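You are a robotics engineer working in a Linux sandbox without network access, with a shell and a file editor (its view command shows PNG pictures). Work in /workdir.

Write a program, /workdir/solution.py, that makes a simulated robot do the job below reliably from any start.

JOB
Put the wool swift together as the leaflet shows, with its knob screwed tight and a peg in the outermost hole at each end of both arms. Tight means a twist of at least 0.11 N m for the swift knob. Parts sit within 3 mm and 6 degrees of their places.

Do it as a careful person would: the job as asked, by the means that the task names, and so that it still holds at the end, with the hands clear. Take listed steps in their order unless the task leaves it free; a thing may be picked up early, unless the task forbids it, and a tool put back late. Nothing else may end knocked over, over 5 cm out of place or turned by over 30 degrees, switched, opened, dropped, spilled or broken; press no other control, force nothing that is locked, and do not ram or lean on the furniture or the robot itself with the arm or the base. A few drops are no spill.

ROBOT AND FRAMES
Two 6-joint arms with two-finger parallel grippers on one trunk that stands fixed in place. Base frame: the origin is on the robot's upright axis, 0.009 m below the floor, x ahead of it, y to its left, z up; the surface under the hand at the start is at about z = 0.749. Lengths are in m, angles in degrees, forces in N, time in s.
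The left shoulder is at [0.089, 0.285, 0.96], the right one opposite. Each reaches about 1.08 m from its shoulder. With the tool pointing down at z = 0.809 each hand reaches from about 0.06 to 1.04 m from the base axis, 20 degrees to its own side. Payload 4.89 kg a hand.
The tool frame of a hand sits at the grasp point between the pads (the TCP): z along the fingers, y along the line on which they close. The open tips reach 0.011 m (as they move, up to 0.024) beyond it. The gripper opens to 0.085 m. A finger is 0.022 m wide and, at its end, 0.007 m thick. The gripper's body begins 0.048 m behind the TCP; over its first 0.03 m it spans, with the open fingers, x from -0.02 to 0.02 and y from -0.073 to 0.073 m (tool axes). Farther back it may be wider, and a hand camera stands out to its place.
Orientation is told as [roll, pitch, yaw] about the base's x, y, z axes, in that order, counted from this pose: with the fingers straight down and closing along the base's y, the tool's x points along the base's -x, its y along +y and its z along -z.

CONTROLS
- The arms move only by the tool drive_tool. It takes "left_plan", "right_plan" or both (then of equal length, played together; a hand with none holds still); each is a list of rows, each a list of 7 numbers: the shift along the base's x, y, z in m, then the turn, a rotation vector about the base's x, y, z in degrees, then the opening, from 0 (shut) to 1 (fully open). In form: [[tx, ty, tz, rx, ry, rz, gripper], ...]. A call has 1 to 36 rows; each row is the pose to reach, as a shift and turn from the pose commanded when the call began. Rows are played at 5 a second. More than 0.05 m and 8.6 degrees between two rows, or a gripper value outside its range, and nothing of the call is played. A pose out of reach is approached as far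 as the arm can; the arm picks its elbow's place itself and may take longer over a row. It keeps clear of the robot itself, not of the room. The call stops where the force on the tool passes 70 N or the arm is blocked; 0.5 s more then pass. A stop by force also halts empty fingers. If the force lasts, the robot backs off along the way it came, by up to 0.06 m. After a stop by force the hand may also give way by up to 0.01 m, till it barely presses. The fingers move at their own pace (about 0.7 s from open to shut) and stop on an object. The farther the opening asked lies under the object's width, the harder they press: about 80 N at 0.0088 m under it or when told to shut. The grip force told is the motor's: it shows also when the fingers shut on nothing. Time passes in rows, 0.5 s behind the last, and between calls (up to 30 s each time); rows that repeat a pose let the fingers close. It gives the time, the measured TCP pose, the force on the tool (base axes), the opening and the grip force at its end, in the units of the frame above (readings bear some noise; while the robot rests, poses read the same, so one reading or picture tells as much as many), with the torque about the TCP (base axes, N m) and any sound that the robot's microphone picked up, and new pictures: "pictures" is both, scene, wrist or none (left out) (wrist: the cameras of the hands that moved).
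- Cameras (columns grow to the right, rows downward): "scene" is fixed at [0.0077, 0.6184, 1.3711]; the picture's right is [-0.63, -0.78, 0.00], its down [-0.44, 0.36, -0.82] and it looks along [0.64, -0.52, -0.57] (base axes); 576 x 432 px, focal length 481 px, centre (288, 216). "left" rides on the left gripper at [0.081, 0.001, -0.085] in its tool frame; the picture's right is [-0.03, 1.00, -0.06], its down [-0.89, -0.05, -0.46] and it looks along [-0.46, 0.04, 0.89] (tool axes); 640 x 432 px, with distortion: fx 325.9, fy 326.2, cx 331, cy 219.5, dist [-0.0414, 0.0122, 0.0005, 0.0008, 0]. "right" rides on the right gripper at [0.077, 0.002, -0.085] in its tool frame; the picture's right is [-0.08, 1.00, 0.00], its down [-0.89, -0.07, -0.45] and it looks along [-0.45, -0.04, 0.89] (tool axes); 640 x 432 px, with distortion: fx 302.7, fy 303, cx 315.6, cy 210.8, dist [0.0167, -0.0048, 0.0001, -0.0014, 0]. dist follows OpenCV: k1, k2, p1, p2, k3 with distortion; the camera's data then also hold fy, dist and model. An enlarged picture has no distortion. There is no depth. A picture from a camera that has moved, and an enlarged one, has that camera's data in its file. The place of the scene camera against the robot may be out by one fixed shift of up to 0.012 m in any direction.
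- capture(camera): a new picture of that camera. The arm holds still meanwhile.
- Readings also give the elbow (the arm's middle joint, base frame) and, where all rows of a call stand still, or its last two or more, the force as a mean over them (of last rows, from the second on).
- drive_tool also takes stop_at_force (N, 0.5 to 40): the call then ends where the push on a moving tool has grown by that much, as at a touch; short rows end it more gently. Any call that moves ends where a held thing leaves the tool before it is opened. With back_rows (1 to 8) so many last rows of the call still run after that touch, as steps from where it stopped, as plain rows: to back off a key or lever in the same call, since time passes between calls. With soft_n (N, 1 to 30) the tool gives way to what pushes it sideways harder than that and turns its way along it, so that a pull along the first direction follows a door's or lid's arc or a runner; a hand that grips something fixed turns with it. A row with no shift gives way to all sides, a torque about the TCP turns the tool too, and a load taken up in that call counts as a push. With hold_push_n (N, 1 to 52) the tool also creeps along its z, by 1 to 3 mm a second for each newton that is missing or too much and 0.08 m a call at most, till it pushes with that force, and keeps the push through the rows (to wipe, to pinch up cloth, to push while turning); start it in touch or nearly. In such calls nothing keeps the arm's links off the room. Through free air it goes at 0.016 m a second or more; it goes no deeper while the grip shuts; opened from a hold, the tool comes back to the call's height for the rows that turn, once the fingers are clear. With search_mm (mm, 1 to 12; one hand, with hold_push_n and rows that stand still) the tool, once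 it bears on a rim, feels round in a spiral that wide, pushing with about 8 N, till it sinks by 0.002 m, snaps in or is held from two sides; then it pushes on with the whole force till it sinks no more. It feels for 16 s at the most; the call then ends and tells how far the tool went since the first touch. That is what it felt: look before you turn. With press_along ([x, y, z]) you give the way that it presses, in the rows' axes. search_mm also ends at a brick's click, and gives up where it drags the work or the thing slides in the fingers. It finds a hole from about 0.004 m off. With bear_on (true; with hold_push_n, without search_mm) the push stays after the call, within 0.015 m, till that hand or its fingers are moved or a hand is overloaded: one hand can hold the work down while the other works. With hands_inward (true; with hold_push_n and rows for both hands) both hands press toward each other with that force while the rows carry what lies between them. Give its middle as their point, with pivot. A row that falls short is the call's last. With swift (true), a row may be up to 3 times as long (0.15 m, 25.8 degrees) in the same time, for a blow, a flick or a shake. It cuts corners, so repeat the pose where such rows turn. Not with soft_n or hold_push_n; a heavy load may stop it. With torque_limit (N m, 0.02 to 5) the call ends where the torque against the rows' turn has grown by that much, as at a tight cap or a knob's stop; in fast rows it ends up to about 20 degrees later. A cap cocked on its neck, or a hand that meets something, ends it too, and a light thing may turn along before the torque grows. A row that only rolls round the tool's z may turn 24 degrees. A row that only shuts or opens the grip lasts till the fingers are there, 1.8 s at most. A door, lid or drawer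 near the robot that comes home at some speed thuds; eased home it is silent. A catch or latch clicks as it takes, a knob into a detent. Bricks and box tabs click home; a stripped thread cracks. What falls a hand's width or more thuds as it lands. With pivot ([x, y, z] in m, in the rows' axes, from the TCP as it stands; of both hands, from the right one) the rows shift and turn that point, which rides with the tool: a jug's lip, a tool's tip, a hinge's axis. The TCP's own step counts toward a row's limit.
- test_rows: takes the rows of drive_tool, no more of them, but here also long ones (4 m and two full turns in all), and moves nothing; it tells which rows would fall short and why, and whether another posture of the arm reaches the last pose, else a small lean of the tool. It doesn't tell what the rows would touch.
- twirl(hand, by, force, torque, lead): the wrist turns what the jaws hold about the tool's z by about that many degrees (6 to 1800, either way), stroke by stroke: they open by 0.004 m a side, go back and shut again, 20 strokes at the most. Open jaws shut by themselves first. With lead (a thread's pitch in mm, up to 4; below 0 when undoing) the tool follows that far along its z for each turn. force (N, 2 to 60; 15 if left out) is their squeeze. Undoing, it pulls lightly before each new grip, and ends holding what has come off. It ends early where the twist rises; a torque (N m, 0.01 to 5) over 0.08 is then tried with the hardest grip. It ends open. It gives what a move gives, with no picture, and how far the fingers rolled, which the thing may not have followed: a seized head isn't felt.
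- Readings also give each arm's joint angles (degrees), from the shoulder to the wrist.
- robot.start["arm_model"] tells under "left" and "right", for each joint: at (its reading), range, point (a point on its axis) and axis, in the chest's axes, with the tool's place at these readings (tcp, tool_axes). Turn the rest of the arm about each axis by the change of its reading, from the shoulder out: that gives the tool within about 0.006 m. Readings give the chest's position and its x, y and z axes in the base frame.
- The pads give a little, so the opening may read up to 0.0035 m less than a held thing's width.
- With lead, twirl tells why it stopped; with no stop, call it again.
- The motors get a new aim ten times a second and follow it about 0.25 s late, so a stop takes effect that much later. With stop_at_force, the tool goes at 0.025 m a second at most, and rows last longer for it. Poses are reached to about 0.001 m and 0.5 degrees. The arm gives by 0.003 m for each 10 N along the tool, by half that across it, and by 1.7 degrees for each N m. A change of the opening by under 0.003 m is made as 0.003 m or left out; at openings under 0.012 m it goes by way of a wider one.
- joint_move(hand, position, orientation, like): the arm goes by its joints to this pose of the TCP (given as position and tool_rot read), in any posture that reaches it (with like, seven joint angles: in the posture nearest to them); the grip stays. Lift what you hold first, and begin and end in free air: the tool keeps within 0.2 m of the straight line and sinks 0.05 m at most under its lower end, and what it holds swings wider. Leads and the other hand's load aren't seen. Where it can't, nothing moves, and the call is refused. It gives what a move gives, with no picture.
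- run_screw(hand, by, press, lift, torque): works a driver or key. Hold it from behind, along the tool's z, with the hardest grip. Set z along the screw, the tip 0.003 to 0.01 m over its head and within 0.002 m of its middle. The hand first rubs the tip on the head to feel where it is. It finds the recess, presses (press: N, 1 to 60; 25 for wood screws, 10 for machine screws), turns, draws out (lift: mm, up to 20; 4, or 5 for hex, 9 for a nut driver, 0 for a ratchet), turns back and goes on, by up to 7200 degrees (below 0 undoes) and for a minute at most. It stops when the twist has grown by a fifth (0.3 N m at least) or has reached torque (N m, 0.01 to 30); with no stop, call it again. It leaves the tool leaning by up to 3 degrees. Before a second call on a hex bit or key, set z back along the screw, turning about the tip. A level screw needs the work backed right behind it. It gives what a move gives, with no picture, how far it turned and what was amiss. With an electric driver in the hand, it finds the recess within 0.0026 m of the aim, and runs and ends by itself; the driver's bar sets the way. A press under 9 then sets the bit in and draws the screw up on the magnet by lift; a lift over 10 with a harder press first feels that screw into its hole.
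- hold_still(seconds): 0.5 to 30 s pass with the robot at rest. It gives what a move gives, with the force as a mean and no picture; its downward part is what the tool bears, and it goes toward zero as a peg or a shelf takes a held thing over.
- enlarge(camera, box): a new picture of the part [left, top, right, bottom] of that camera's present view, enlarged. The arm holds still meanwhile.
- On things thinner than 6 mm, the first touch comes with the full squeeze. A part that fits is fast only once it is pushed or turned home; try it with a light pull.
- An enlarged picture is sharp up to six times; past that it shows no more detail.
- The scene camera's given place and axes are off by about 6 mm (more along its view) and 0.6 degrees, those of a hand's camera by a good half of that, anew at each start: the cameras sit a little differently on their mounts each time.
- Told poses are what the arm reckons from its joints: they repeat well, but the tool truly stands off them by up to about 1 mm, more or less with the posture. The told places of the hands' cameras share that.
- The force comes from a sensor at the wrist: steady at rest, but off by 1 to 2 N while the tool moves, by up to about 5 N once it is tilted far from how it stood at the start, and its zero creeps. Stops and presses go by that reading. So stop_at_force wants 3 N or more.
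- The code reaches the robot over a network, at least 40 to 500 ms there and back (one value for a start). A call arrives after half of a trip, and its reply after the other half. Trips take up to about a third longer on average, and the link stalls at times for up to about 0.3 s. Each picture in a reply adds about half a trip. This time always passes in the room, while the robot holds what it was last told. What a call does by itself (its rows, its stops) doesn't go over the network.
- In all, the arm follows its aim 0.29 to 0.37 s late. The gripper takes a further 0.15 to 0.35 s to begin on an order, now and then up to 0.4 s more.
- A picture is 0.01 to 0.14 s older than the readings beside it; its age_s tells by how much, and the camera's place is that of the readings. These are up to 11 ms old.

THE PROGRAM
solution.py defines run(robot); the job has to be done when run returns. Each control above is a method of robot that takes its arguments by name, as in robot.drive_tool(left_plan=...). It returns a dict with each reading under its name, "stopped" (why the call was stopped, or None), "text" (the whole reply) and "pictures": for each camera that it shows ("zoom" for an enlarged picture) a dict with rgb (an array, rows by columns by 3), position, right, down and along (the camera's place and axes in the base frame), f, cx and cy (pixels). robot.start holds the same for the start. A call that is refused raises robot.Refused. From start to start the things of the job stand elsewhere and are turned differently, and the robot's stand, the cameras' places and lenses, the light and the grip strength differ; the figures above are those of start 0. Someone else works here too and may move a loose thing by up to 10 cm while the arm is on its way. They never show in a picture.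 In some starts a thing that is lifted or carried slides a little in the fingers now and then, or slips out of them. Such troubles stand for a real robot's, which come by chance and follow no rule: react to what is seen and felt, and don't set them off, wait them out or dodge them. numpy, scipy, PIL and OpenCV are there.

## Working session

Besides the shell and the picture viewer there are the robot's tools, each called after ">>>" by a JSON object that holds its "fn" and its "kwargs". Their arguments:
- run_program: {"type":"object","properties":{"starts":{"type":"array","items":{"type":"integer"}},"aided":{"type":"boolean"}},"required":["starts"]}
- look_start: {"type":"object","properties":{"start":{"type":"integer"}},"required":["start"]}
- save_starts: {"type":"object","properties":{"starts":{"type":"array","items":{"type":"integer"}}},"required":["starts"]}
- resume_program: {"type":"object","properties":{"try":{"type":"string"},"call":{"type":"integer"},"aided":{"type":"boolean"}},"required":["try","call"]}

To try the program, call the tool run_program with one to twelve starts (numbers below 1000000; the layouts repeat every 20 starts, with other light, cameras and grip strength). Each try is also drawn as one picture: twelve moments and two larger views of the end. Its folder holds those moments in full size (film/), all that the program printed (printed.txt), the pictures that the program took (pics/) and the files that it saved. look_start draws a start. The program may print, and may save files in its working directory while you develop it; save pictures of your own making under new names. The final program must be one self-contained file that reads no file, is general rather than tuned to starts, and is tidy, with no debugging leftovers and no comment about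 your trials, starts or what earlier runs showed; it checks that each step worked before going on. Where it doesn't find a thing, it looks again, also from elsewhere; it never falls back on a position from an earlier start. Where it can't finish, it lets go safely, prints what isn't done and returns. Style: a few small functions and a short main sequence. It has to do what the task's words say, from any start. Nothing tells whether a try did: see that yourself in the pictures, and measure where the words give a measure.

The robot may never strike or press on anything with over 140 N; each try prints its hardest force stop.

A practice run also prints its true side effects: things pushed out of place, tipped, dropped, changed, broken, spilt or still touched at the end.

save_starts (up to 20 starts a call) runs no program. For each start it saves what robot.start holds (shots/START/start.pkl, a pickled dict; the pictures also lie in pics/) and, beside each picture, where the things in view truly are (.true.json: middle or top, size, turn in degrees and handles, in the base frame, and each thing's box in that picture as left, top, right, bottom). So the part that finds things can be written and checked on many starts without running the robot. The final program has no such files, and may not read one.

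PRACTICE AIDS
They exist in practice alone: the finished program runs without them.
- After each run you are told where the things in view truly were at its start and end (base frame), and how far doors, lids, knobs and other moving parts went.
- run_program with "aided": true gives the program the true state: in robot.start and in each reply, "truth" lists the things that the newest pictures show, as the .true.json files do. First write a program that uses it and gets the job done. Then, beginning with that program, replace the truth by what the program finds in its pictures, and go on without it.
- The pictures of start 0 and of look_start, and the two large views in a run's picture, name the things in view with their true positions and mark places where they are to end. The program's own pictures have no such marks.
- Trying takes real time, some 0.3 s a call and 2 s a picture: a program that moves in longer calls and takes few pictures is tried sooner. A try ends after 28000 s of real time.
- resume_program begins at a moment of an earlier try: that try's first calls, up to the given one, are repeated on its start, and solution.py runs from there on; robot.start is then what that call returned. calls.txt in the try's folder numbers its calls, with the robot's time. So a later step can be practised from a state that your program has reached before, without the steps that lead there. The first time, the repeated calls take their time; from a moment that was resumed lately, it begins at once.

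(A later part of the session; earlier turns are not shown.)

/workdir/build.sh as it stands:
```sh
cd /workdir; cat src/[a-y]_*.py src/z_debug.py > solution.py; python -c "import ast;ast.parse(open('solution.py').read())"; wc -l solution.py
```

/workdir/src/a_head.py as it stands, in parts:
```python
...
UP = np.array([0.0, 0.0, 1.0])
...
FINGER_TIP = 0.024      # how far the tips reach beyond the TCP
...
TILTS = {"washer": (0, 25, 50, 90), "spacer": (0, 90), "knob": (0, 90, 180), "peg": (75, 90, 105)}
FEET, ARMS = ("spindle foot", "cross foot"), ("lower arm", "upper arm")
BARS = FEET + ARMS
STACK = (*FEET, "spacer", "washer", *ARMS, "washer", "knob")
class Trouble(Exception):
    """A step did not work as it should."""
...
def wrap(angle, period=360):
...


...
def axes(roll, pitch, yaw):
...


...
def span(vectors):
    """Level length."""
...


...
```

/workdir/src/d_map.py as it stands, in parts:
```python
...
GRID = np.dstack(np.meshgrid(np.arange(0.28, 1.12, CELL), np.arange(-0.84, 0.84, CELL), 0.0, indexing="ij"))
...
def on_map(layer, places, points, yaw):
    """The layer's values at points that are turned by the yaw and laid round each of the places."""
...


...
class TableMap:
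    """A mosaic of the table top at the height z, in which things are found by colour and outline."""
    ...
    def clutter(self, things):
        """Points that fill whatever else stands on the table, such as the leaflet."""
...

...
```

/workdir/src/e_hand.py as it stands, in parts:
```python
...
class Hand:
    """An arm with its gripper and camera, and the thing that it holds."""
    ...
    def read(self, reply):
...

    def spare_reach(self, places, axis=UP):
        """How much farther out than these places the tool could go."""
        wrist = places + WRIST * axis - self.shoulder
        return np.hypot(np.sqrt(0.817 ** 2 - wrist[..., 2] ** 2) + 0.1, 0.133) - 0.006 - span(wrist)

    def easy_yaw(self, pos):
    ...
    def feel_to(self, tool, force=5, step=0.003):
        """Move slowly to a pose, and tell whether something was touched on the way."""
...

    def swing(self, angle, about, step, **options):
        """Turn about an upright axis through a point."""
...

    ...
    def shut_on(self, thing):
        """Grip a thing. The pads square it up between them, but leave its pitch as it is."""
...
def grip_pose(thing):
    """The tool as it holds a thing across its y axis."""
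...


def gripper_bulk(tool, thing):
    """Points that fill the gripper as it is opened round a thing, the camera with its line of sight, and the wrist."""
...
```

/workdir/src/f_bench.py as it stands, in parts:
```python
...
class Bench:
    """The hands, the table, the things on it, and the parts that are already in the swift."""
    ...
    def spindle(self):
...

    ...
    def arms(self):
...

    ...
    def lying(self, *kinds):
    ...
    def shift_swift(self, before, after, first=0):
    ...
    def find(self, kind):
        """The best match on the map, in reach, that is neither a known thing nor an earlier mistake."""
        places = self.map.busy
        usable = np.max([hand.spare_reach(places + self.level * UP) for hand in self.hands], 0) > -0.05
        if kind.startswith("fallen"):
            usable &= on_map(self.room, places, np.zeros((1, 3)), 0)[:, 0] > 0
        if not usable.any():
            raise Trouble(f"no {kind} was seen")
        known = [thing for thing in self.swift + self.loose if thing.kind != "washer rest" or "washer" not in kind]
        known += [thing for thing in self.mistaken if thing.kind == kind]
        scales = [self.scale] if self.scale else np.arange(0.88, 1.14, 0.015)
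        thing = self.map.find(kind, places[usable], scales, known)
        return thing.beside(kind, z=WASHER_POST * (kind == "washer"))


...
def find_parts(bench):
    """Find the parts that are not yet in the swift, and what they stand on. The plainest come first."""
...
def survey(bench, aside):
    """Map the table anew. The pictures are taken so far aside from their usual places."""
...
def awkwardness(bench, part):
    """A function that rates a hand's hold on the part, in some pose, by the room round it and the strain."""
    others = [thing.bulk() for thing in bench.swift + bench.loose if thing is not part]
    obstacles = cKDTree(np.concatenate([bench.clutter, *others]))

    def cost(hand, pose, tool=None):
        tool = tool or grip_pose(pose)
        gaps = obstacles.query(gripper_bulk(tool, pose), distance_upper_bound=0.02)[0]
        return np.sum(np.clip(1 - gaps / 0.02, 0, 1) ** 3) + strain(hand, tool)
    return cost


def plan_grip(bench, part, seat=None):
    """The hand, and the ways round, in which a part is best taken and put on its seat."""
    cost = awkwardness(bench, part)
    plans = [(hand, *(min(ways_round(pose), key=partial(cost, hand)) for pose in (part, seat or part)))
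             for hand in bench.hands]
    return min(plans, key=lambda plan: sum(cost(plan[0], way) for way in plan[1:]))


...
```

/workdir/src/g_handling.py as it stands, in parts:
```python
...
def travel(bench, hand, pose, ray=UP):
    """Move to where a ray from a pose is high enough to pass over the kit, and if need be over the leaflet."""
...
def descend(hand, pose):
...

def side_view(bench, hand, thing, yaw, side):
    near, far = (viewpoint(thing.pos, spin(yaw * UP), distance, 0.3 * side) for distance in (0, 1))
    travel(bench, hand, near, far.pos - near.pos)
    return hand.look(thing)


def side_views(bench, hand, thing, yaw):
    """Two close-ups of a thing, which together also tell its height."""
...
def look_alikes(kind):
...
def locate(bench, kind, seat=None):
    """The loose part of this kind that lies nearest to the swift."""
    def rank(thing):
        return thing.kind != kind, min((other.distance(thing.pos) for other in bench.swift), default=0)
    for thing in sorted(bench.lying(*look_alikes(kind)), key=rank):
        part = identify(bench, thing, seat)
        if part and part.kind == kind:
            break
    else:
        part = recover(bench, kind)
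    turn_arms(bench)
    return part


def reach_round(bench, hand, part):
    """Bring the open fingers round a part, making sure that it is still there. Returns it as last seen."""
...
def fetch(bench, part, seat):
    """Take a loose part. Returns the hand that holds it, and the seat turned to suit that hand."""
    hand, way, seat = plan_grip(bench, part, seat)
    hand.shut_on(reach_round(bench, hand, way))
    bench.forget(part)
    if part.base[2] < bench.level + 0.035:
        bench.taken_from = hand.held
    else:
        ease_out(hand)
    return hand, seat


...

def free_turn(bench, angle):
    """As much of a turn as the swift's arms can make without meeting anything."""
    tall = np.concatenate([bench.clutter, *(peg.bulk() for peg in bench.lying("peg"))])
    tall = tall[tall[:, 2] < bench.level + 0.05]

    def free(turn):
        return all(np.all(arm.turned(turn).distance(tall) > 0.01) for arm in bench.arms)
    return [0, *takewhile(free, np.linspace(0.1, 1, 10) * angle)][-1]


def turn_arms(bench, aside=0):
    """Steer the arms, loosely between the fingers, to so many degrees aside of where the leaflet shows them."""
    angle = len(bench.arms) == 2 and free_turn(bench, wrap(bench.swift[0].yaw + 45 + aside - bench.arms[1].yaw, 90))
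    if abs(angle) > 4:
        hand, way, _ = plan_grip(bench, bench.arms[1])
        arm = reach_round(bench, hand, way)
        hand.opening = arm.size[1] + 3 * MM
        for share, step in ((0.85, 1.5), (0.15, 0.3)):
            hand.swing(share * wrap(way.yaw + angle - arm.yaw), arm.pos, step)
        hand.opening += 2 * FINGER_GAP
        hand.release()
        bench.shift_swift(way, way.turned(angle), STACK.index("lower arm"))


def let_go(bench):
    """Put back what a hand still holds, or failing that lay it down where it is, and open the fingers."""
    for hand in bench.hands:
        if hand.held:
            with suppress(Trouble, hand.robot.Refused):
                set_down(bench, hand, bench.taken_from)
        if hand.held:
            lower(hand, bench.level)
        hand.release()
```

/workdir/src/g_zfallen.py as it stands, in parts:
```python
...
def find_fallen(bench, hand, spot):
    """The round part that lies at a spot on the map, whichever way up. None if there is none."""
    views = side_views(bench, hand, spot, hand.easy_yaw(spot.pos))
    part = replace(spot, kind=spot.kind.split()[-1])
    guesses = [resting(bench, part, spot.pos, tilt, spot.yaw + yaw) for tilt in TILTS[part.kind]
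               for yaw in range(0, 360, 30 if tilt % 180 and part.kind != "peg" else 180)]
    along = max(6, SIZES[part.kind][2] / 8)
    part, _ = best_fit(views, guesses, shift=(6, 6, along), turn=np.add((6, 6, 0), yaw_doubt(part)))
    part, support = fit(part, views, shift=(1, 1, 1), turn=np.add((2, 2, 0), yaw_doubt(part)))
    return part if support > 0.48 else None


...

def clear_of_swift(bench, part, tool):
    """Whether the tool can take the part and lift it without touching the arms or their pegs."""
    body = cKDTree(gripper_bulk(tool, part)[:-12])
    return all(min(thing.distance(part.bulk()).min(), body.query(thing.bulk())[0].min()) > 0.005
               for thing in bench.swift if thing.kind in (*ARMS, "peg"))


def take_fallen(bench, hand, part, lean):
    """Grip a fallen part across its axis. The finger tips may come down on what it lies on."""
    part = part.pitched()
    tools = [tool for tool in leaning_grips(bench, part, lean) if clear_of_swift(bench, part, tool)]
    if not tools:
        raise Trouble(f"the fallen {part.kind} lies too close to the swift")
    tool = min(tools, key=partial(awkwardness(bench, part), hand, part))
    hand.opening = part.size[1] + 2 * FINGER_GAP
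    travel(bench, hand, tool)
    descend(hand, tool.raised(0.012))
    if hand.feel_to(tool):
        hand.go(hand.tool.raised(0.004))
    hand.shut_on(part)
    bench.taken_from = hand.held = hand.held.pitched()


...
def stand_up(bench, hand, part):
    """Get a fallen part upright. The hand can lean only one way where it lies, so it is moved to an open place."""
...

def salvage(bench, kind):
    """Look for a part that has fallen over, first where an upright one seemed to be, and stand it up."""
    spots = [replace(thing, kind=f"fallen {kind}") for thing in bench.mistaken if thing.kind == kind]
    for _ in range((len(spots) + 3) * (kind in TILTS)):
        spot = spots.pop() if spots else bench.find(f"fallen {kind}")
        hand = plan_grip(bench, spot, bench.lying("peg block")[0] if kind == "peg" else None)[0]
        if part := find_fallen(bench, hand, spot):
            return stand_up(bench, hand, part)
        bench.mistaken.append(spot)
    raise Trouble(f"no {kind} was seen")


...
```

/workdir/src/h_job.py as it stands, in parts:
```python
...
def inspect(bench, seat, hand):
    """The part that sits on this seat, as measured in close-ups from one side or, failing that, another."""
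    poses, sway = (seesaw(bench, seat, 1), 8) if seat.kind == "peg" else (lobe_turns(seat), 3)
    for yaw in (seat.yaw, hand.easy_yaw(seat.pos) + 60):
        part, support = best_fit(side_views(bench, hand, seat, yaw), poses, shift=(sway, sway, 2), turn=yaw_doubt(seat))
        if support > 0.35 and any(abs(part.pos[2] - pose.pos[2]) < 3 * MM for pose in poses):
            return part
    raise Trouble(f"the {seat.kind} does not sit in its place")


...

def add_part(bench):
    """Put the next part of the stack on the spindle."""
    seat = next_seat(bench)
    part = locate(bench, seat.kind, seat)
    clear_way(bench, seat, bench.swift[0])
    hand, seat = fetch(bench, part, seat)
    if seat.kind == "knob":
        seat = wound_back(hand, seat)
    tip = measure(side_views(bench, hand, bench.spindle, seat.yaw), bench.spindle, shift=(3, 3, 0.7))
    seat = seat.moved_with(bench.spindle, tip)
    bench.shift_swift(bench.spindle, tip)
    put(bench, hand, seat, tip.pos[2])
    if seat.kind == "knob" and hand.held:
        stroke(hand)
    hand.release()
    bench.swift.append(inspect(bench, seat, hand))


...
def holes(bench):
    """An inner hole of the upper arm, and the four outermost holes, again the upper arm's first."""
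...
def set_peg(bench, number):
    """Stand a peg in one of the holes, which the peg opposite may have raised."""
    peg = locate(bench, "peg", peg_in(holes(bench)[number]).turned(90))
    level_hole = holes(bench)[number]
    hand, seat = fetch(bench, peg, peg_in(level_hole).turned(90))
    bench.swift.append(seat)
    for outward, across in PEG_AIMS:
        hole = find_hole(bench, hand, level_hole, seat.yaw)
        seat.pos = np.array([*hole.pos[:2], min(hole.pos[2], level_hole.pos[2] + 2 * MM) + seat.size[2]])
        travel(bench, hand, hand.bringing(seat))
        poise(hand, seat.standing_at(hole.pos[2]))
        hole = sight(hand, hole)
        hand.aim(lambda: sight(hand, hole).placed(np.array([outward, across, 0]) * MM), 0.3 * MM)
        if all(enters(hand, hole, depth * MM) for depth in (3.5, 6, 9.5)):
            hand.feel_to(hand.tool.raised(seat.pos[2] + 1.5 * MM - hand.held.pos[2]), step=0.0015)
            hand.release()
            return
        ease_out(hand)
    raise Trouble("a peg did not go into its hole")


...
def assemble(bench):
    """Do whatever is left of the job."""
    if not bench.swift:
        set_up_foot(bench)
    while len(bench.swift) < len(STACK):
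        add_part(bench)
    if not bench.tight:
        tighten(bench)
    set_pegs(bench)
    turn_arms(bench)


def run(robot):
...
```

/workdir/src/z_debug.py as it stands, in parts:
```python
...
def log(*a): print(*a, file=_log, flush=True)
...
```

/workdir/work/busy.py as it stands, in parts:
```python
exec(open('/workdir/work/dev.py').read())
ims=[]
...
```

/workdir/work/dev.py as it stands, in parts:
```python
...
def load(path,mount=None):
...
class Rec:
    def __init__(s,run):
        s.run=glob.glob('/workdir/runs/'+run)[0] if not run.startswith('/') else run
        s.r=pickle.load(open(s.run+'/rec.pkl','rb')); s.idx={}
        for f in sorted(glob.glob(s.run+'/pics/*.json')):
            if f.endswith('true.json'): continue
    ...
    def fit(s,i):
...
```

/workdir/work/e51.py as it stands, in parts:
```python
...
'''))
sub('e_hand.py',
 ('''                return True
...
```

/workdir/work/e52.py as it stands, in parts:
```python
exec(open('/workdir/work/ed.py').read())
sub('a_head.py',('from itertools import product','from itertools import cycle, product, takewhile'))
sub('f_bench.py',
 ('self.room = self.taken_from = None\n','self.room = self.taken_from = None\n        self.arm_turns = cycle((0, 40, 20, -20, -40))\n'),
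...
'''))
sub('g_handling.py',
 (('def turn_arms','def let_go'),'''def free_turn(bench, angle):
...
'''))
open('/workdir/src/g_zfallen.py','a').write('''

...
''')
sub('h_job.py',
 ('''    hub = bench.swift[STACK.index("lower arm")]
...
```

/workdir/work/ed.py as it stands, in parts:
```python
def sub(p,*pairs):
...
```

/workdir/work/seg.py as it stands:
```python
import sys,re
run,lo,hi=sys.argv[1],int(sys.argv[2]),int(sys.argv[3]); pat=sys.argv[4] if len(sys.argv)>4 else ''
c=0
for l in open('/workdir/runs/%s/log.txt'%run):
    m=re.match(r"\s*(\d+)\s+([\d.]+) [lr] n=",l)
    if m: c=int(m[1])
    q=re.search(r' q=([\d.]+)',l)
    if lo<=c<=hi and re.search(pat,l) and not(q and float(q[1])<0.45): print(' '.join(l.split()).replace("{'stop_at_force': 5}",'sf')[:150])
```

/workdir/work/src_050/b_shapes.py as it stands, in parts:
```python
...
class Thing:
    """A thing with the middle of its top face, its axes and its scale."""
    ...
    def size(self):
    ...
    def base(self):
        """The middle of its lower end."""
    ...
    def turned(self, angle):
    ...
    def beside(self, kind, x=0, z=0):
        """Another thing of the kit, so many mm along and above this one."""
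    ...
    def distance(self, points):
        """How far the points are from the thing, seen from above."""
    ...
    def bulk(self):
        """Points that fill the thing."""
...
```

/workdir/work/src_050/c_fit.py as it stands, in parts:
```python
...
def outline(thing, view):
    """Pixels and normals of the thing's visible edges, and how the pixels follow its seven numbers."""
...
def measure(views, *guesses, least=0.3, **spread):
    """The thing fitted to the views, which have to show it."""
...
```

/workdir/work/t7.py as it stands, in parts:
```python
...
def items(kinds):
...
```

```bash
cd /workdir && cat > work/t1.py <<'E'
exec(open('/workdir/work/dev.py').read())
import collections
D=collections.defaultdict(list); S=collections.defaultdict(list)
for d in sorted(glob.glob('/workdir/runs/04[0189]*')+glob.glob('/workdir/runs/05*')):
    try: r=pickle.load(open(d+'/rec.pkl','rb'))
    except Exception: continue
    F=r['fits']
    for i,(g,vs,kw,t,q,who) in enumerate(F):
        if tuple(kw.get('shift',()))==(2,2,0) and len(vs)==1 and g[0] in BARS and g[1][2]<0.79:
            prev=[f[4] for f in F[:i] if np.allclose(f[3][1],g[1]) and f[3][0]==g[0]]
            if prev and q>0.3: D[g[0]].append((round(float(q/prev[-1]),2),round(float(q),2),d[14:].replace('start','')))
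            if d[14:17]=='050' and len(S[g[0]])<5:
                R=Rec(d); _,v,_,tt,_=R.fit(i); p,n,sl=outline(tt,v[0]); k=abs(np.einsum('nk,nk->n',n,sl[:,:,0]))
                S[g[0]].append(round(float((k<0.05*k.max()).mean()),2))
for k,v in D.items(): v.sort(); print(k,len(v),'median',v[len(v)//2][0],v[:5],'long share',S[k])
E
python work/t1.py
```

```text
cross foot 108 median 1.01 [(0.56, 0.53, '051_104'), (0.8, 0.73, '049_121'), (0.88, 0.86, '048_119'), (0.9, 0.89, '048_114'), (0.91, 0.82, '050_130')] long share [0.57, 0.57, 0.57, 0.57, 0.57]
spindle foot 86 median 0.99 [(0.61, 0.5, '051_109'), (0.83, 0.56, '049_121'), (0.85, 0.71, '050_128'), (0.86, 0.71, '041_108'), (0.89, 0.73, '040_5058')] long share [0.63, 0.63, 0.61, 0.63, 0.63]
lower arm 90 median 0.98 [(0.8, 0.67, '049_107'), (0.89, 0.73, '040_5016'), (0.89, 0.78, '048_119'), (0.91, 0.75, '048_115'), (0.92, 0.73, '048_113')] long share [0.45, 0.44, 0.46, 0.47, 0.49]
upper arm 83 median 1.02 [(0.98, 0.97, '041_100'), (0.98, 0.97, '049_114'), (1.0, 0.99, '041_104'), (1.0, 0.99, '041_109'), (1.0, 0.99, '050_125')] long share [0.59, 0.56, 0.59, 0.59, 0.59]
```

```bash
cd /workdir && cat > work/e53.py <<'E'
exec(open('/workdir/work/ed.py').read())
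sub('e_hand.py',
 ('''        return np.hypot(np.sqrt(0.817 ** 2 - wrist[..., 2] ** 2) + 0.1, 0.133) - 0.006 - span(wrist)
''','''        lean = np.arctan2(np.sum((axis * wrist)[..., :2], -1) / span(wrist), axis[..., 2])
        reach = np.sqrt(0.817 ** 2 - (wrist[..., 2] + 0.1 * np.sin(lean)) ** 2) + 0.1 * np.cos(lean)
        return np.hypot(reach, 0.133) - 0.006 - span(wrist)
'''))
sub('f_bench.py',
 ('''        if kind.startswith("fallen"):
            usable &= on_map(self.room, places, np.zeros((1, 3)), 0)[:, 0] > 0
''','''        if self.swift:
            usable &= on_map(self.room, places, np.zeros((1, 3)), 0)[:, 0] > 0.015
'''),
 ('''if thing.kind != "washer rest" or "washer" not in kind]''','''if thing.kind == "washer" or "washer" not in kind]'''),
 ('''    obstacles = cKDTree(np.concatenate([bench.clutter, *others]))
''','''    others += [bench.spindle.bulk()] if bench.swift else []
    obstacles = cKDTree(np.concatenate([bench.clutter, *others]))
'''),
 ('''def plan_grip(''','''def clear_of_swift(bench, part, tool):
    """Whether the tool can take a part and lift it without touching the swift's arms, if they are above it."""
    body = cKDTree(gripper_bulk(tool, part)[:-12])
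    return all(min(thing.distance(part.bulk()).min(), body.query(thing.bulk())[0].min()) > 0.004
               for thing in bench.swift if thing.kind in (*ARMS, "peg") and thing.base[2] > part.base[2] + 0.02)


def plan_grip('''))
sub('g_handling.py',
 (('def free_turn','def let_go'),''),
 ('''def side_view(bench''','''def free_turn(bench, angle):
    """As much of a turn as the swift's arms can make without meeting anything."""
    tall = np.concatenate([bench.clutter, *(peg.bulk() for peg in bench.lying("peg"))])
    tall = tall[tall[:, 2] < bench.level + 0.05]

    def free(turn):
        return all(np.all(arm.turned(turn).distance(tall) > 0.012) for arm in bench.arms)
    return [0, *takewhile(free, np.linspace(0.1, 1, 10) * angle)][-1]


def turn_arms(bench, aside=0):
    """Nudge the arms, with the open fingers astride of one, to so many degrees off their pose in the leaflet."""
    angle = len(bench.arms) == 2 and free_turn(bench, wrap(bench.swift[0].yaw + 45 + aside - bench.arms[1].yaw, 90))
    if abs(angle) > 4.5:
        hand, arm, _ = plan_grip(bench, bench.arms[1])
        tool, play = grip_pose(arm.beside(arm.kind, 42)), 7.2 * np.sign(angle) / arm.scale
        hand.opening = arm.size[1] + 0.024
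        travel(bench, hand, tool)
        descend(hand, tool)
        for turn, step in ((play, 1), (0.1 * angle, 0.3), (0.8 * angle, 1.1), (0.1 * angle, 0.3), (-play, 1.5)):
            hand.swing(turn, bench.spindle.pos, step)
        bench.shift_swift(arm, arm.turned(angle), STACK.index("lower arm"))


def uncover(bench, reason):
    """Give a part up for now. Where that keeps happening it may lie under the swift's arms, so they are turned."""
    turn_arms(bench, next(bench.arm_turns))
    raise Trouble(reason)


def side_view(bench'''),
 ('''            break
    else:
        part = recover(bench, kind)
    turn_arms(bench)
    return part
''','''            return part
    return recover(bench, kind)
'''),
 ('''    hand.shut_on(reach_round(bench, hand, way))
''','''    if not clear_of_swift(bench, way, grip_pose(way)):
        uncover(bench, f"the {part.kind} lies too close to the swift")
    hand.shut_on(reach_round(bench, hand, way))
'''))
sub('g_zfallen.py',
 (('def clear_of_swift','def take_fallen'),''),
 ('''raise Trouble(f"the fallen {part.kind} lies too close to the swift")''','''uncover(bench, f"the fallen {part.kind} lies too close to the swift")'''),
 ('support > 0.48','support > 0.5'),
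 (('def salvage',None),'''def push_over(bench, spot):
    """Lay a bar that has landed on its edge on its proper face, by a push with the shut fingers."""
    hand, way, _ = plan_grip(bench, spot)
    _, width, height = way.size
    rots = [axes(roll, 0, way.yaw) for roll in (-90, 90)]
    guesses = [replace(way, pos=way.base + (width * UP + height * rot[:, 2]) / 2, rot=rot) for rot in rots]
    bar = measure(side_views(bench, hand, way, way.yaw), *guesses, shift=(6, 1, 6), turn=(3, 1.5, 0))
    edge = bar.pos + way.rot @ (0.045, 0, width / 2 + FINGER_TIP - 0.006)
    start, end = (Thing("tool", edge + gap * bar.rot[:, 2], way.rot) for gap in (0.02, -0.02))
    hand.opening = 0
    travel(bench, hand, start)
    descend(hand, start)
    hand.feel_to(end)
    bench.mistaken.clear()


def recover(bench, kind):
    """Look for a part that has fallen over, first where an upright one seemed to be, and set it right."""
    spots = [thing for thing in bench.mistaken if thing.kind in look_alikes(kind)]
    if spots and kind in BARS:
        push_over(bench, replace(spots[0], kind=kind))
        raise Trouble(f"the {kind} had to be laid flat")
    for _ in range((len(spots) + 3) * (kind in TILTS)):
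        spot = replace(spots.pop(), kind=f"fallen {kind}") if spots else bench.find(f"fallen {kind}")
        hand = plan_grip(bench, spot, bench.lying("peg block")[0] if kind == "peg" else None)[0]
        if part := find_fallen(bench, hand, spot):
            return stand_up(bench, hand, part)
        bench.mistaken.append(spot)
    uncover(bench, f"no {kind} was seen")
'''))
sub('h_job.py',
 ('''    level_hole = holes(bench)[number]
''','''    turn_arms(bench)
    level_hole = holes(bench)[number]
'''),
 ('''        add_part(bench)
''','''        add_part(bench)
        turn_arms(bench)
'''))
E
python work/e53.py && sh build.sh && python work/names.py; cat > work/t1.py <<'E'
exec(open('/workdir/work/dev.py').read())
from multiprocessing import Pool
import re
def one(d):
    R=Rec(d); vs,z=R.survey(1); st=list(R.r['states'].values())[0]
    b=Bench.__new__(Bench); b.swift,b.loose,b.mistaken=[],[],[]; b.level,b.scale=st[1],st[2]
    hs=[]
    for s in (1,-1):
        h=Hand.__new__(Hand); h.shoulder=np.array([.089,.285*s,.96]); hs.append(h)
    b.hands=hs; b.map=TableMap(vs,z); find_parts(b)
    old=[np.array(list(map(float,m.split()))) for m in re.findall(r'MAP washer \[(.*?)\]',open(d+'/log.txt').read())[:2]]
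    err=max(min(span(w.pos-o) for o in old) for w in b.lying('washer'))
    b.find('washer'); return d[14:],round(float(err),3),round(float(b.map.score),2)
ds=sorted(glob.glob('/workdir/runs/04[189]*')+glob.glob('/workdir/runs/050*'))
with Pool(6) as p: r=p.map(one,ds)
print(len(r),[x for x in r if x[1]>0.004],sorted(x[2] for x in r)[-8:])
E
nproc; python work/t1.py; grep -h -m2 "MAP washer" runs/04[189]*/log.txt runs/050*/log.txt | awk '{print $NF}' | sort | head -5 | tr '\n' ' '
```

```text
1566 solution.py
undefined set()
unused set() {'_', '_eye'}
long [1510, 1511, 1519, 1554, 1558, 1564, 1566]
2
48 [] [0.28, 0.3, 0.3, 0.3, 0.31, 0.31, 0.31, 0.33]
0.36 0.37 0.37 0.38 0.38 
```

```bash
cd /workdir && sed -i "s|    b.find('washer'); return d\[14:\],round(float(err),3),round(float(b.map.score),2)|    sc=lambda k:[float(x) for x in re.findall(r'MAP %s .*score (\\\\S+)'%k,open(d+'/log.txt').read())]\n    out=[d[14:]]\n    for k,n in (('washer',2),('knob',1),('spacer',1)):\n        t=b.find(k); out.append((round(min(sc(k)[:n])-float(b.map.score),2),min(sc(k)[:n]),t.pos[:2].round(2).tolist()))\n    return out|; s|^print(len(r).*|for i in (1,2,3): print(sorted((x[i],x[0]) for x in r)[:5])|; s/Pool(6)/Pool(2)/" work/t1.py && python work/t1.py
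```

```text
[((0.26, 0.37, [1.02, -0.04]), '049_start122'), ((0.27, 0.4, [0.9, -0.34]), '048_start122'), ((0.28, 0.5, [1.02, -0.03]), '049_start112'), ((0.29, 0.38, [1.02, -0.01]), '050_start123'), ((0.29, 0.5, [1.02, -0.03]), '048_start112')]
[((0.27, 0.55, [0.65, 0.02]), '050_start130'), ((0.28, 0.82, [0.94, -0.59]), '049_start115'), ((0.29, 0.73, [0.76, -0.21]), '041_start108'), ((0.32, 0.83, [0.94, -0.59]), '048_start115'), ((0.33, 0.68, [0.5, 0.17]), '041_start104')]
[((0.26, 0.98, [0.71, 0.79]), '048_start120'), ((0.38, 0.73, [0.98, -0.13]), '050_start130'), ((0.42, 0.65, [1.04, 0.08]), '041_start102'), ((0.42, 0.96, [0.89, -0.36]), '041_start109'), ((0.43, 0.9, [0.91, -0.11]), '041_start106')]
```

```bash
cd /workdir && cat > work/body2.py <<'E'
_survey1 = survey
def survey(bench, aside):
    if bench.clutter is None:
        bench.room = np.ones(GRID.shape[:2]); bench.map = type("M", (), {"inland": np.zeros(GRID.shape[:2])})
    _survey1(bench, aside)
    if bench.clutter is None:
        bench.clutter = bench.map.clutter(bench.loose + bench.swift)
        bench.room = np.minimum(cKDTree(bench.clutter).query(GRID + bench.level * UP, distance_upper_bound=0.3)[0], 0.3)
def tighten(bench): pass
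def set_pegs(bench): pass
E
python work/resume.py 051_start102 313 work/body2.py
```

```text
1566 solution.py
[156, 185, 214, 245, 273, 313, 349, 385, 421, 457, 493, 529, 565, 601, 637]
```

>>> {"fn": "resume_program", "kwargs": {"try": "051_start102", "call": 313, "aided": true}}

```text
start 102: the program ran to its end; ended at 1072 s after 249 calls; force stops 0; side effects: none; picture: runs/052_start102/film.png
truly, at the start (base frame, m): 
truly, at the end (base frame, m): swift spindle foot middle [0.68, -0.143, 0.797], turned 123.0 degrees; swift cross foot middle [0.68, -0.143, 0.758], turned 33.0 degrees; swift spacer middle [0.68, -0.143, 0.787], turned 66.0 degrees; swift arm middle [0.68, -0.143, 0.819], turned -11.0 degrees; swift arm middle [0.68, -0.142, 0.819], turned 78.0 degrees; swift washer middle [0.68, -0.143, 0.83], turned 30.0 degrees; swift peg middle [0.864, -0.289, 0.815], turned -136.0 degrees; swift peg middle [0.837, -0.335, 0.815], turned -59.0 degrees; swift peg middle [0.809, -0.381, 0.815], turned -147.0 degrees; swift peg middle [0.781, -0.428, 0.815], turned -26.0 degrees; swift knob middle [0.68, -0.143, 0.854], turned -164.0 degrees
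Trouble: the upper arm had to be laid flat.
Trouble: the upper arm had to be laid flat.
Trouble: the upper arm had to be laid flat.
calls 247 real 466 s cpu 32
```

```bash
cd /workdir && python work/seg.py 052_start102 0 160 'MAP upper|FIT.*upper| w0.0.*sf|TROUBLE in add|TRUTH swift arm' | head -40
```

```text
MAP upper arm [0.6479 0.247 0.7641] yaw 83 score 1.07
FIT 2 upper arm n=2 q=0.47 [0.6404 0.246 0.7648] d [-1.8 -0.7 -1.2] r [0.2 0.3 0. ] yaw 83.0 s 1.074
FIT 3 upper arm n=2 q=0.82 [0.6574 0.2443 0.7648] d [-1.5 0.8 1.2] r [ 0.2 -0.3 0. ] yaw 83.0 s 1.074
!! TROUBLE in add_part the upper arm had to be laid flat
MAP upper arm [0.6481 0.245 0.7641] yaw 83 score 1.09
FIT 6 upper arm n=2 q=0.46 [0.6401 0.2458 0.7645] d [-0.2 -0.5 -0.5] r [0.2 0.2 0. ] yaw 83.1 s 1.074
FIT 7 upper arm n=2 q=0.89 [0.6572 0.2447 0.7645] d [0.7 0.5 0.5] r [ 0.2 -0.2 0. ] yaw 83.1 s 1.074
!! TROUBLE in add_part the upper arm had to be laid flat
MAP upper arm [0.6479 0.247 0.7641] yaw 83 score 1.07
FIT 10 upper arm n=2 q=0.48 [0.64 0.2465 0.7643] d [-1.4 -0.2 -0.8] r [0.2 0.2 0. ] yaw 83.1 s 1.074
FIT 11 upper arm n=2 q=0.84 [0.6571 0.2445 0.7643] d [-1.4 0.2 0.8] r [ 0.1 -0.2 -0. ] yaw 83.1 s 1.074
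!! TROUBLE in add_part the upper arm had to be laid flat
MAP upper arm [0.6201 0.249 0.7641] yaw 83 score 1.16
FIT 13 upper arm n=2 q=0.98 [0.6225 0.2486 0.7645] d [-0.2 -2.4 0.4] r [ 0. 0. -0.2] yaw 83.1 s 1.074
FIT 14 upper arm n=1 q=1.00 [0.6224 0.2482 0.7645] d [-0.4 0. 0. ] r [0. 0. 0.] yaw 83.1 s 1.074
```

```bash
cd /workdir && grep -B5 "had to be laid flat" runs/052_start102/log.txt | grep " n=[0-9]* \[" | sed "s/{'stop_at_force': 5}/sf/; s/  */ /g" | cut -c1-150
```

```text
 35 654.9 l n=4 [0.6824 0.2873 0.9174] [-0.1, 0.0, 83.3] w0.0 F [-0.1 -0.5 0.6] Tz 0.0 
 36 660.8 l n=25 [0.6826 0.2866 0.7999] [-0.1, 0.0, 83.3] w0.0 F [-0.3 0. 0.3] Tz 0.01 sf 
 37 663.2 l n=15 [0.6671 0.288 0.8015] [-0.2, 0.0, 83.3] w0.0 F [0.5 0.5 1.3] Tz 0.0 sf stopped in row 8 (left hand): the force on the tool changed by
 76 729.4 l n=4 [0.6828 0.2869 0.9179] [0.0, -0.1, 83.4] w0.0 F [ 0. 0.2 -0.1] Tz 0.01 
 77 735.3 l n=25 [0.6826 0.2868 0.7998] [0.0, -0.1, 83.4] w0.0 F [ 0.4 -0.4 0.3] Tz 0.03 sf 
 78 737.7 l n=15 [0.6668 0.2889 0.8014] [-0.1, 0.0, 83.1] w0.0 F [1.3 0. 1.5] Tz 0.02 sf stopped in row 8 (left hand): the force on the tool changed b
 117 803.1 l n=4 [0.6829 0.2872 0.9178] [0.2, 0.0, 83.2] w0.0 F [ 0. -0.2 -0.1] Tz 0.01 
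 118 809.0 l n=25 [0.6823 0.287 0.7994] [0.2, 0.0, 83.2] w0.0 F [0.1 0.1 0.1] Tz 0.02 sf 
 119 812.9 l n=15 [0.6421 0.2913 0.7996] [-0.3, -0.2, 83.2] w0.0 F [ 0.3 0.2 -0.3] Tz -0.01 sf 
```

```bash
cd /workdir && python - <<'E'
exec(open('/workdir/work/ed.py').read())
sub('g_zfallen.py',
 ('by a push with the shut fingers','by a rising push with the shut fingers'),
 ('FINGER_TIP - 0.006)','FINGER_TIP - 0.007)'),
 ('edge + gap * bar.rot[:, 2], way.rot)','edge + gap * (bar.rot[:, 2] - 0.35 * UP), way.rot)'),
 ('hand.feel_to(end)','hand.feel_to(end, force=10)'))
E
python work/resume.py 051_start102 313 work/body2.py >/dev/null; echo 'def add_part(bench): locate(bench, "upper arm"); bench.swift += [bench.swift[0]] * 3' >> solution.py
```

```text
(no output)
```

>>> {"fn": "resume_program", "kwargs": {"try": "051_start102", "call": 313}}

```text
start 102: the program ran to its end; ended at 730 s after 77 calls; force stops 0; side effects: sw arm1 was dropped, not set down; picture: runs/053_start102/film.png
truly, at the start (base frame, m): 
truly, at the end (base frame, m): 
Trouble: the upper arm had to be laid flat.
calls 75 real 109 s cpu 12
```

```bash
cd /workdir && sh build.sh; (cat work/drop2.py; echo '_drops = lambda rng: [("washer", 2), ("washer", 3), ("peg", int(rng.integers(1, 6)))]') >> solution.py; tail -1 solution.py
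```

```text
1566 solution.py
_drops = lambda rng: [("washer", 2), ("washer", 3), ("peg", int(rng.integers(1, 6)))]
```

>>> {"fn": "run_program", "kwargs": {"starts": [103,105,106,107,110,111,112,113,114,115], "aided": true}}

```text
start 103: the program ran to its end; ended at 1527 s after 843 calls; force stops 0; side effects: none; picture: runs/054_start103/film.png
truly, at the start (base frame, m): 
truly, at the end (base frame, m): swift spindle foot middle [0.61, -0.199, 0.79], turned 78.0 degrees; swift cross foot middle [0.61, -0.199, 0.754], turned 169.0 degrees; swift spacer middle [0.611, -0.198, 0.781], turned 152.0 degrees; swift arm middle [0.611, -0.198, 0.811], turned 125.0 degrees; swift arm middle [0.611, -0.198, 0.811], turned -145.0 degrees; swift washer middle [0.61, -0.199, 0.821], turned 34.0 degrees; swift peg middle [0.766, -0.088, 0.858], turned 77.0 degrees; swift peg middle [0.456, -0.308, 0.858], turned 111.0 degrees; swift peg middle [0.501, -0.043, 0.858], turned -166.0 degrees; swift peg middle [0.721, -0.353, 0.858], turned -40.0 degrees; swift knob middle [0.61, -0.199, 0.836], turned 59.0 degrees; washer rest middle [0.716, 0.362, 0.754], turned -101.0 degrees; swift peg block middle [0.813, -0.259, 0.755], turned -95.0 degrees
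115 sound thud
Trouble: the cross foot slipped out of the fingers.
322 sound thud
(dropped washer [0.68 0.16 0.91])
Trouble: the washer slipped out of the fingers.
364 sound thud
(dropped washer [0.63 0.02 0.91])
Trouble: the washer slipped out of the fingers.
701 sound thud
(dropped peg [ 0.81 -0.28  1.04])
Trouble: the peg slipped out of the fingers.
calls 843 real 1841 s cpu 117

start 105: the program ran to its end; ended at 2539 s after 1180 calls; force stops 0; side effects: sw peg0 on the floor; picture: runs/054_start105/film.png
truly, at the start (base frame, m): 
truly, at the end (base frame, m): swift spindle foot middle [0.604, -0.119, 0.777], turned -176.0 degrees; swift cross foot middle [0.604, -0.119, 0.744], turned 95.0 degrees; swift spacer middle [0.604, -0.119, 0.769], turned 126.0 degrees; swift arm middle [0.604, -0.118, 0.797], turned -167.0 degrees; swift arm middle [0.604, -0.118, 0.796], turned -78.0 degrees; swift washer middle [0.604, -0.119, 0.806], turned -28.0 degrees; swift peg middle [0.293, -0.361, 0.002], turned -22.0 degrees; swift peg middle [0.777, -0.079, 0.84], turned 10.0 degrees; swift peg middle [0.64, -0.292, 0.841], turned 159.0 degrees; swift peg middle [0.569, 0.055, 0.841], turned -104.0 degrees; swift knob middle [0.604, -0.119, 0.82], turned -97.0 degrees; washer rest middle [0.853, 0.154, 0.744], turned -97.0 degrees; swift peg block middle [0.817, -0.374, 0.745], turned -97.0 degrees; wool swift leaflet middle [1.031, -0.249, 0.859], turned -87.0 degrees
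262 sound thud
(dropped washer [ 0.72 -0.04  0.9 ])
Trouble: the washer slipped out of the fingers.
Trouble: no washer was seen.
Trouble: the right hand met something on its way down.
Trouble: no washer was seen.
Trouble: the right hand met something on its way down.
Trouble: the right hand met something on its way down.
Trouble: the right hand met something on its way down.
Trouble: no washer was seen.
673 sound thud
(dropped washer [0.66 0.26 0.9 ])
Trouble: the washer slipped out of the fingers.
840 sound thud, thud
841 sound thud, thud, thud
(dropped peg [ 0.57 -0.1   1.01])
Trouble: the peg slipped out of the fingers.
Trouble: no peg was seen.
Trouble: no peg was seen.
Not done:
- set all four pegs
calls 1180 real 2724 s cpu 320

start 106: the program ran to its end; ended at 1654 s after 828 calls; force stops 0; side effects: sw washer0 was dropped, not set down; picture: runs/054_start106/film.png
truly, at the start (base frame, m): 
truly, at the end (base frame, m): swift spindle foot middle [0.632, -0.025, 0.79], turned -130.0 degrees; swift cross foot middle [0.632, -0.024, 0.753], turned 140.0 degrees; swift spacer middle [0.633, -0.025, 0.781], turned 70.0 degrees; swift arm middle [0.632, -0.025, 0.811], turned 94.0 degrees; swift arm middle [0.632, -0.025, 0.811], turned -175.0 degrees; swift washer middle [0.676, 0.036, 0.766], turned -158.0 degrees; swift peg middle [0.871, -0.068, 0.807], turned -106.0 degrees; swift peg middle [0.878, -0.118, 0.807], turned 161.0 degrees; swift peg middle [0.884, -0.169, 0.807], turned 87.0 degrees; swift peg middle [0.891, -0.219, 0.807], turned 66.0 degrees; swift knob middle [0.752, -0.176, 0.754], turned 172.0 degrees
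309 sound thud
(dropped washer [ 0.63 -0.08  0.91])
Trouble: the washer slipped out of the fingers.
Trouble: the washer lies too close to the swift.
Trouble: the washer lies too close to the swift.
Trouble: the washer lies too close to the swift.
Trouble: the fallen washer lies too close to the swift.
Trouble: the washer lies too close to the swift.
Trouble: the washer lies too close to the swift.
Trouble: the washer lies too close to the swift.
Trouble: the washer lies too close to the swift.
Trouble: the washer lies too close to the swift.
Trouble: the washer lies too close to the swift.
Trouble: the washer lies too close to the swift.
Not done:
- fit the washer
- fit the knob
- tighten the knob
- set all four pegs
calls 828 real 1680 s cpu 181

start 107: the program ran to its end; ended at 2764 s after 1386 calls; force stops 0; side effects: none; picture: runs/054_start107/film.png
truly, at the start (base frame, m): 
truly, at the end (base frame, m): swift spindle foot middle [0.66, -0.078, 0.789], turned 136.0 degrees; swift cross foot middle [0.66, -0.078, 0.752], turned 46.0 degrees; swift spacer middle [0.66, -0.078, 0.78], turned -35.0 degrees; swift arm middle [0.659, -0.078, 0.81], turned 177.0 degrees; swift arm middle [0.659, -0.078, 0.81], turned -94.0 degrees; swift washer middle [0.66, -0.079, 0.82], turned -112.0 degrees; swift peg middle [0.81, -0.288, 0.75], turned 178.0 degrees; swift peg middle [0.61, -0.297, 0.75], turned -22.0 degrees; swift peg middle [0.671, 0.06, 0.826], turned 6.0 degrees; swift peg middle [0.949, 0.105, 0.75], turned 26.0 degrees; swift knob middle [0.66, -0.078, 0.836], turned -180.0 degrees
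Trouble: the cross foot was not seen where it should be.
337 sound thud
(dropped washer [0.74 0.27 0.91])
Trouble: the washer slipped out of the fingers.
379 sound thud
(dropped washer [ 0.7  -0.04  0.91])
Trouble: the washer slipped out of the fingers.
667 sound thud
(dropped peg [ 0.81 -0.02  1.04])
Trouble: the peg slipped out of the fingers.
783 sound thud
Trouble: an arm's hole was not seen where it should be.
Trouble: the fingers did not close on the peg.
Trouble: the fingers did not close on the peg.
Trouble: the fingers did not close on the peg.
Trouble: the fingers did not close on the peg.
Trouble: the fingers did not close on the peg.
Trouble: the fingers did not close on the peg.
Trouble: the fingers did not close on the peg.
Not done:
- set all four pegs
calls 1386 real 2832 s cpu 325

start 110: the program ran to its end; ended at 1439 s after 757 calls; force stops 0; side effects: none; picture: runs/054_start110/film.png
truly, at the start (base frame, m): 
truly, at the end (base frame, m): swift spindle foot middle [0.66, -0.129, 0.779], turned 126.0 degrees; swift cross foot middle [0.66, -0.129, 0.742], turned -143.0 degrees; swift spacer middle [0.66, -0.129, 0.77], turned -99.0 degrees; swift arm middle [0.66, -0.129, 0.801], turned 173.0 degrees; swift arm middle [0.66, -0.129, 0.801], turned -97.0 degrees; swift washer middle [0.66, -0.129, 0.812], turned -154.0 degrees; swift peg middle [0.856, -0.153, 0.85], turned 37.0 degrees; swift peg middle [0.685, 0.067, 0.85], turned -125.0 degrees; swift peg middle [0.636, -0.325, 0.85], turned -49.0 degrees; swift peg middle [0.464, -0.105, 0.85], turned 99.0 degrees; swift knob middle [0.66, -0.129, 0.827], turned -112.0 degrees; washer rest middle [0.912, 0.274, 0.742], turned -85.0 degrees; swift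 peg block middle [0.743, -0.395, 0.743], turned -90.0 degrees
280 sound thud
(dropped washer [0.91 0.31 0.91])
Trouble: the washer slipped out of the fingers.
321 sound thud
(dropped washer [0.95 0.32 0.91])
Trouble: the washer slipped out of the fingers.
487 sound thud
(dropped peg [ 0.74 -0.32  1.04])
Trouble: the peg slipped out of the fingers.
calls 757 real 1607 s cpu 83

start 111: the program ran to its end; ended at 2564 s after 1124 calls; force stops 0; side effects: none; picture: runs/054_start111/film.png
truly, at the start (base frame, m): 
truly, at the end (base frame, m): swift spindle foot middle [0.658, -0.095, 0.796], turned -180.0 degrees; swift cross foot middle [0.658, -0.095, 0.758], turned 91.0 degrees; swift spacer middle [0.659, -0.094, 0.786], turned -132.0 degrees; swift arm middle [0.658, -0.094, 0.817], turned -130.0 degrees; swift arm middle [0.658, -0.094, 0.817], turned 139.0 degrees; swift washer middle [0.658, -0.094, 0.828], turned 84.0 degrees; swift peg middle [0.53, -0.244, 0.866], turned -36.0 degrees; swift peg middle [0.786, 0.056, 0.866], turned 22.0 degrees; swift peg middle [0.806, -0.224, 0.866], turned 151.0 degrees; swift peg middle [0.51, 0.036, 0.866], turned -145.0 degrees; swift knob middle [0.658, -0.095, 0.843], turned -16.0 degrees; swift peg block middle [0.722, -0.367, 0.76], turned -108.0 degrees; washer rest middle [0.761, 0.319, 0.759], turned -103.0 degrees
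283 sound thud
(dropped washer [0.77 0.35 0.92])
Trouble: the washer slipped out of the fingers.
324 sound thud
(dropped washer [0.74 0.01 0.92])
Trouble: the washer slipped out of the fingers.
Trouble: the washer lies too close to the swift.
Trouble: the washer lies too close to the swift.
569 sound thud
(dropped peg [ 0.69 -0.19  1.05])
Trouble: the peg slipped out of the fingers.
Trouble: the fallen peg lies too close to the swift.
875 sound thud
Trouble: the peg slipped out of the fingers.
951 sound thud
Trouble: the peg slipped out of the fingers.
calls 1124 real 2648 s cpu 205

start 112: the program ran to its end; ended at 2233 s after 1170 calls; force stops 0; side effects: none; picture: runs/054_start112/film.png
truly, at the start (base frame, m): 
truly, at the end (base frame, m): swift spindle foot middle [0.54, -0.231, 0.785], turned 132.0 degrees; swift cross foot middle [0.54, -0.231, 0.752], turned 42.0 degrees; swift spacer middle [0.541, -0.231, 0.777], turned -103.0 degrees; swift arm middle [0.54, -0.232, 0.804], turned 179.0 degrees; swift arm middle [0.54, -0.232, 0.804], turned 90.0 degrees; swift washer middle [0.54, -0.231, 0.814], turned -88.0 degrees; swift peg middle [0.538, -0.409, 0.848], turned 85.0 degrees; swift peg middle [0.541, -0.054, 0.849], turned -137.0 degrees; swift peg middle [0.717, -0.236, 0.849], turned -77.0 degrees; swift peg middle [0.363, -0.227, 0.849], turned 163.0 degrees; swift knob middle [0.54, -0.231, 0.828], turned 22.0 degrees; swift peg block middle [0.716, -0.494, 0.753], turned -134.0 degrees; washer rest middle [0.76, 0.163, 0.752], turned -84.0 degrees; wool ball middle [0.904, -0.618, 0.772], turned -50.0 degrees; wool swift leaflet middle [0.961, -0.178, 0.868], turned -94.0 degrees
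Trouble: the cross foot slipped out of the fingers.
342 sound thud
(dropped washer [0.69 0.05 0.9 ])
Trouble: the washer slipped out of the fingers.
388 sound thud
(dropped washer [ 0.56 -0.22  0.91])
Trouble: the washer slipped out of the fingers.
Trouble: the washer lies too close to the swift.
Trouble: the washer lies too close to the swift.
Trouble: no knob was seen.
722 sound thud
Trouble: the peg slipped out of the fingers.
783 sound thud
(dropped peg [ 0.7  -0.51  1.02])
Trouble: the peg slipped out of the fingers.
Trouble: no peg was seen.
calls 1170 real 2618 s cpu 205

start 113: the program ran to its end; ended at 2903 s after 1461 calls; force stops 0; side effects: none; picture: runs/054_start113/film.png
truly, at the start (base frame, m): 
truly, at the end (base frame, m): swift spindle foot middle [0.618, 0.039, 0.777], turned -136.0 degrees; swift cross foot middle [0.618, 0.039, 0.742], turned 135.0 degrees; swift spacer middle [0.618, 0.038, 0.768], turned 58.0 degrees; swift arm middle [0.619, 0.039, 0.797], turned 111.0 degrees; swift arm middle [0.619, 0.039, 0.797], turned -160.0 degrees; swift washer middle [0.619, 0.039, 0.807], turned -180.0 degrees; swift peg middle [0.684, -0.135, 0.843], turned -144.0 degrees; swift peg middle [0.794, 0.101, 0.843], turned -92.0 degrees; swift peg middle [0.443, -0.023, 0.843], turned 125.0 degrees; swift peg middle [0.687, -0.012, 0.759], turned -143.0 degrees; swift knob middle [0.618, 0.039, 0.822], turned 159.0 degrees
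Trouble: the cross foot was not seen where it should be.
309 sound thud
(dropped washer [0.7  0.24 0.9 ])
Trouble: the washer slipped out of the fingers.
351 sound thud
(dropped washer [0.66 0.13 0.9 ])
Trouble: the washer slipped out of the fingers.
696 sound thud
(dropped peg [0.69 0.   1.02])
Trouble: the peg slipped out of the fingers.
Trouble: no peg was seen.
Trouble: no peg was seen.
Trouble: no peg was seen.
Trouble: no peg was seen.
Trouble: no peg was seen.
Trouble: no peg was seen.
Trouble: no peg was seen.
Trouble: no peg was seen.
Not done:
- set all four pegs
calls 1461 real 3284 s cpu 383

start 114: the program ran to its end; ended at 1875 s after 897 calls; force stops 0; side effects: sw washer0 was dropped, not set down; picture: runs/054_start114/film.png
truly, at the start (base frame, m): 
truly, at the end (base frame, m): swift spindle foot middle [0.635, 0.001, 0.775], turned 99.0 degrees; swift cross foot middle [0.634, 0.001, 0.741], turned 9.0 degrees; swift spacer middle [0.635, 0.001, 0.766], turned -74.0 degrees; swift arm middle [0.635, 0.002, 0.795], turned -46.0 degrees; swift arm middle [0.635, 0.002, 0.794], turned 43.0 degrees; swift washer middle [0.704, 0.066, 0.804], turned 14.0 degrees; swift peg middle [0.741, -0.169, 0.791], turned 109.0 degrees; swift peg middle [0.749, -0.216, 0.791], turned 172.0 degrees; swift peg middle [0.757, -0.263, 0.791], turned -171.0 degrees; swift peg middle [0.765, -0.309, 0.791], turned -95.0 degrees; swift knob middle [0.608, 0.312, 0.742], turned -24.0 degrees; washer rest middle [0.696, 0.393, 0.741], turned -51.0 degrees; swift peg block middle [0.753, -0.239, 0.742], turned -80.0 degrees
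Trouble: the arm end was not seen where it should be.
311 sound thud
(dropped washer [0.68 0.41 0.9 ])
Trouble: the washer slipped out of the fingers.
(dropped washer [ 0.67 -0.04  0.9 ])
Trouble: the washer slipped out of the fingers.
Trouble: no washer was seen.
Trouble: no washer was seen.
Trouble: no washer was seen.
Trouble: no washer was seen.
Trouble: no washer was seen.
Trouble: no washer was seen.
Trouble: no washer was seen.
Trouble: no washer was seen.
Trouble: no washer was seen.
Not done:
- fit the washer
- fit the knob
- tighten the knob
- set all four pegs
calls 897 real 1869 s cpu 360

start 115: the program ran to its end; ended at 2110 s after 906 calls; force stops 0; side effects: sw washer0 was dropped, not set down; picture: runs/054_start115/film.png
truly, at the start (base frame, m): 
truly, at the end (base frame, m): swift spindle foot middle [0.649, -0.049, 0.795], turned 36.0 degrees; swift cross foot middle [0.649, -0.049, 0.757], turned -54.0 degrees; swift spacer middle [0.649, -0.048, 0.785], turned 57.0 degrees; swift arm middle [0.648, -0.049, 0.816], turned -101.0 degrees; swift arm middle [0.648, -0.049, 0.816], turned 168.0 degrees; swift washer middle [0.673, -0.062, 0.827], turned -38.0 degrees; swift peg middle [0.571, -0.485, 0.812], turned -123.0 degrees; swift peg middle [0.54, -0.527, 0.812], turned 129.0 degrees; swift peg middle [0.509, -0.569, 0.812], turned -172.0 degrees; swift peg middle [0.479, -0.61, 0.812], turned -58.0 degrees; swift knob middle [0.686, -0.337, 0.758], turned -68.0 degrees; washer rest middle [0.82, 0.07, 0.758], turned -91.0 degrees; swift peg block middle [0.525, -0.548, 0.759], turned -126.0 degrees; wool swift leaflet middle [0.905, -0.369, 0.875], turned -104.0 degrees
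(dropped washer [0.82 0.1  0.92])
Trouble: the washer slipped out of the fingers.
(dropped washer [ 0.62 -0.1   0.92])
Trouble: the washer slipped out of the fingers.
Trouble: no washer was seen.
Trouble: no washer was seen.
Trouble: no washer was seen.
Trouble: no washer was seen.
Trouble: no washer was seen.
Trouble: no washer was seen.
Trouble: no washer was seen.
Trouble: no washer was seen.
Trouble: no washer was seen.
Trouble: no washer was seen.
Not done:
- fit the washer
- fit the knob
- tighten the knob
- set all four pegs
calls 906 real 2157 s cpu 386
```

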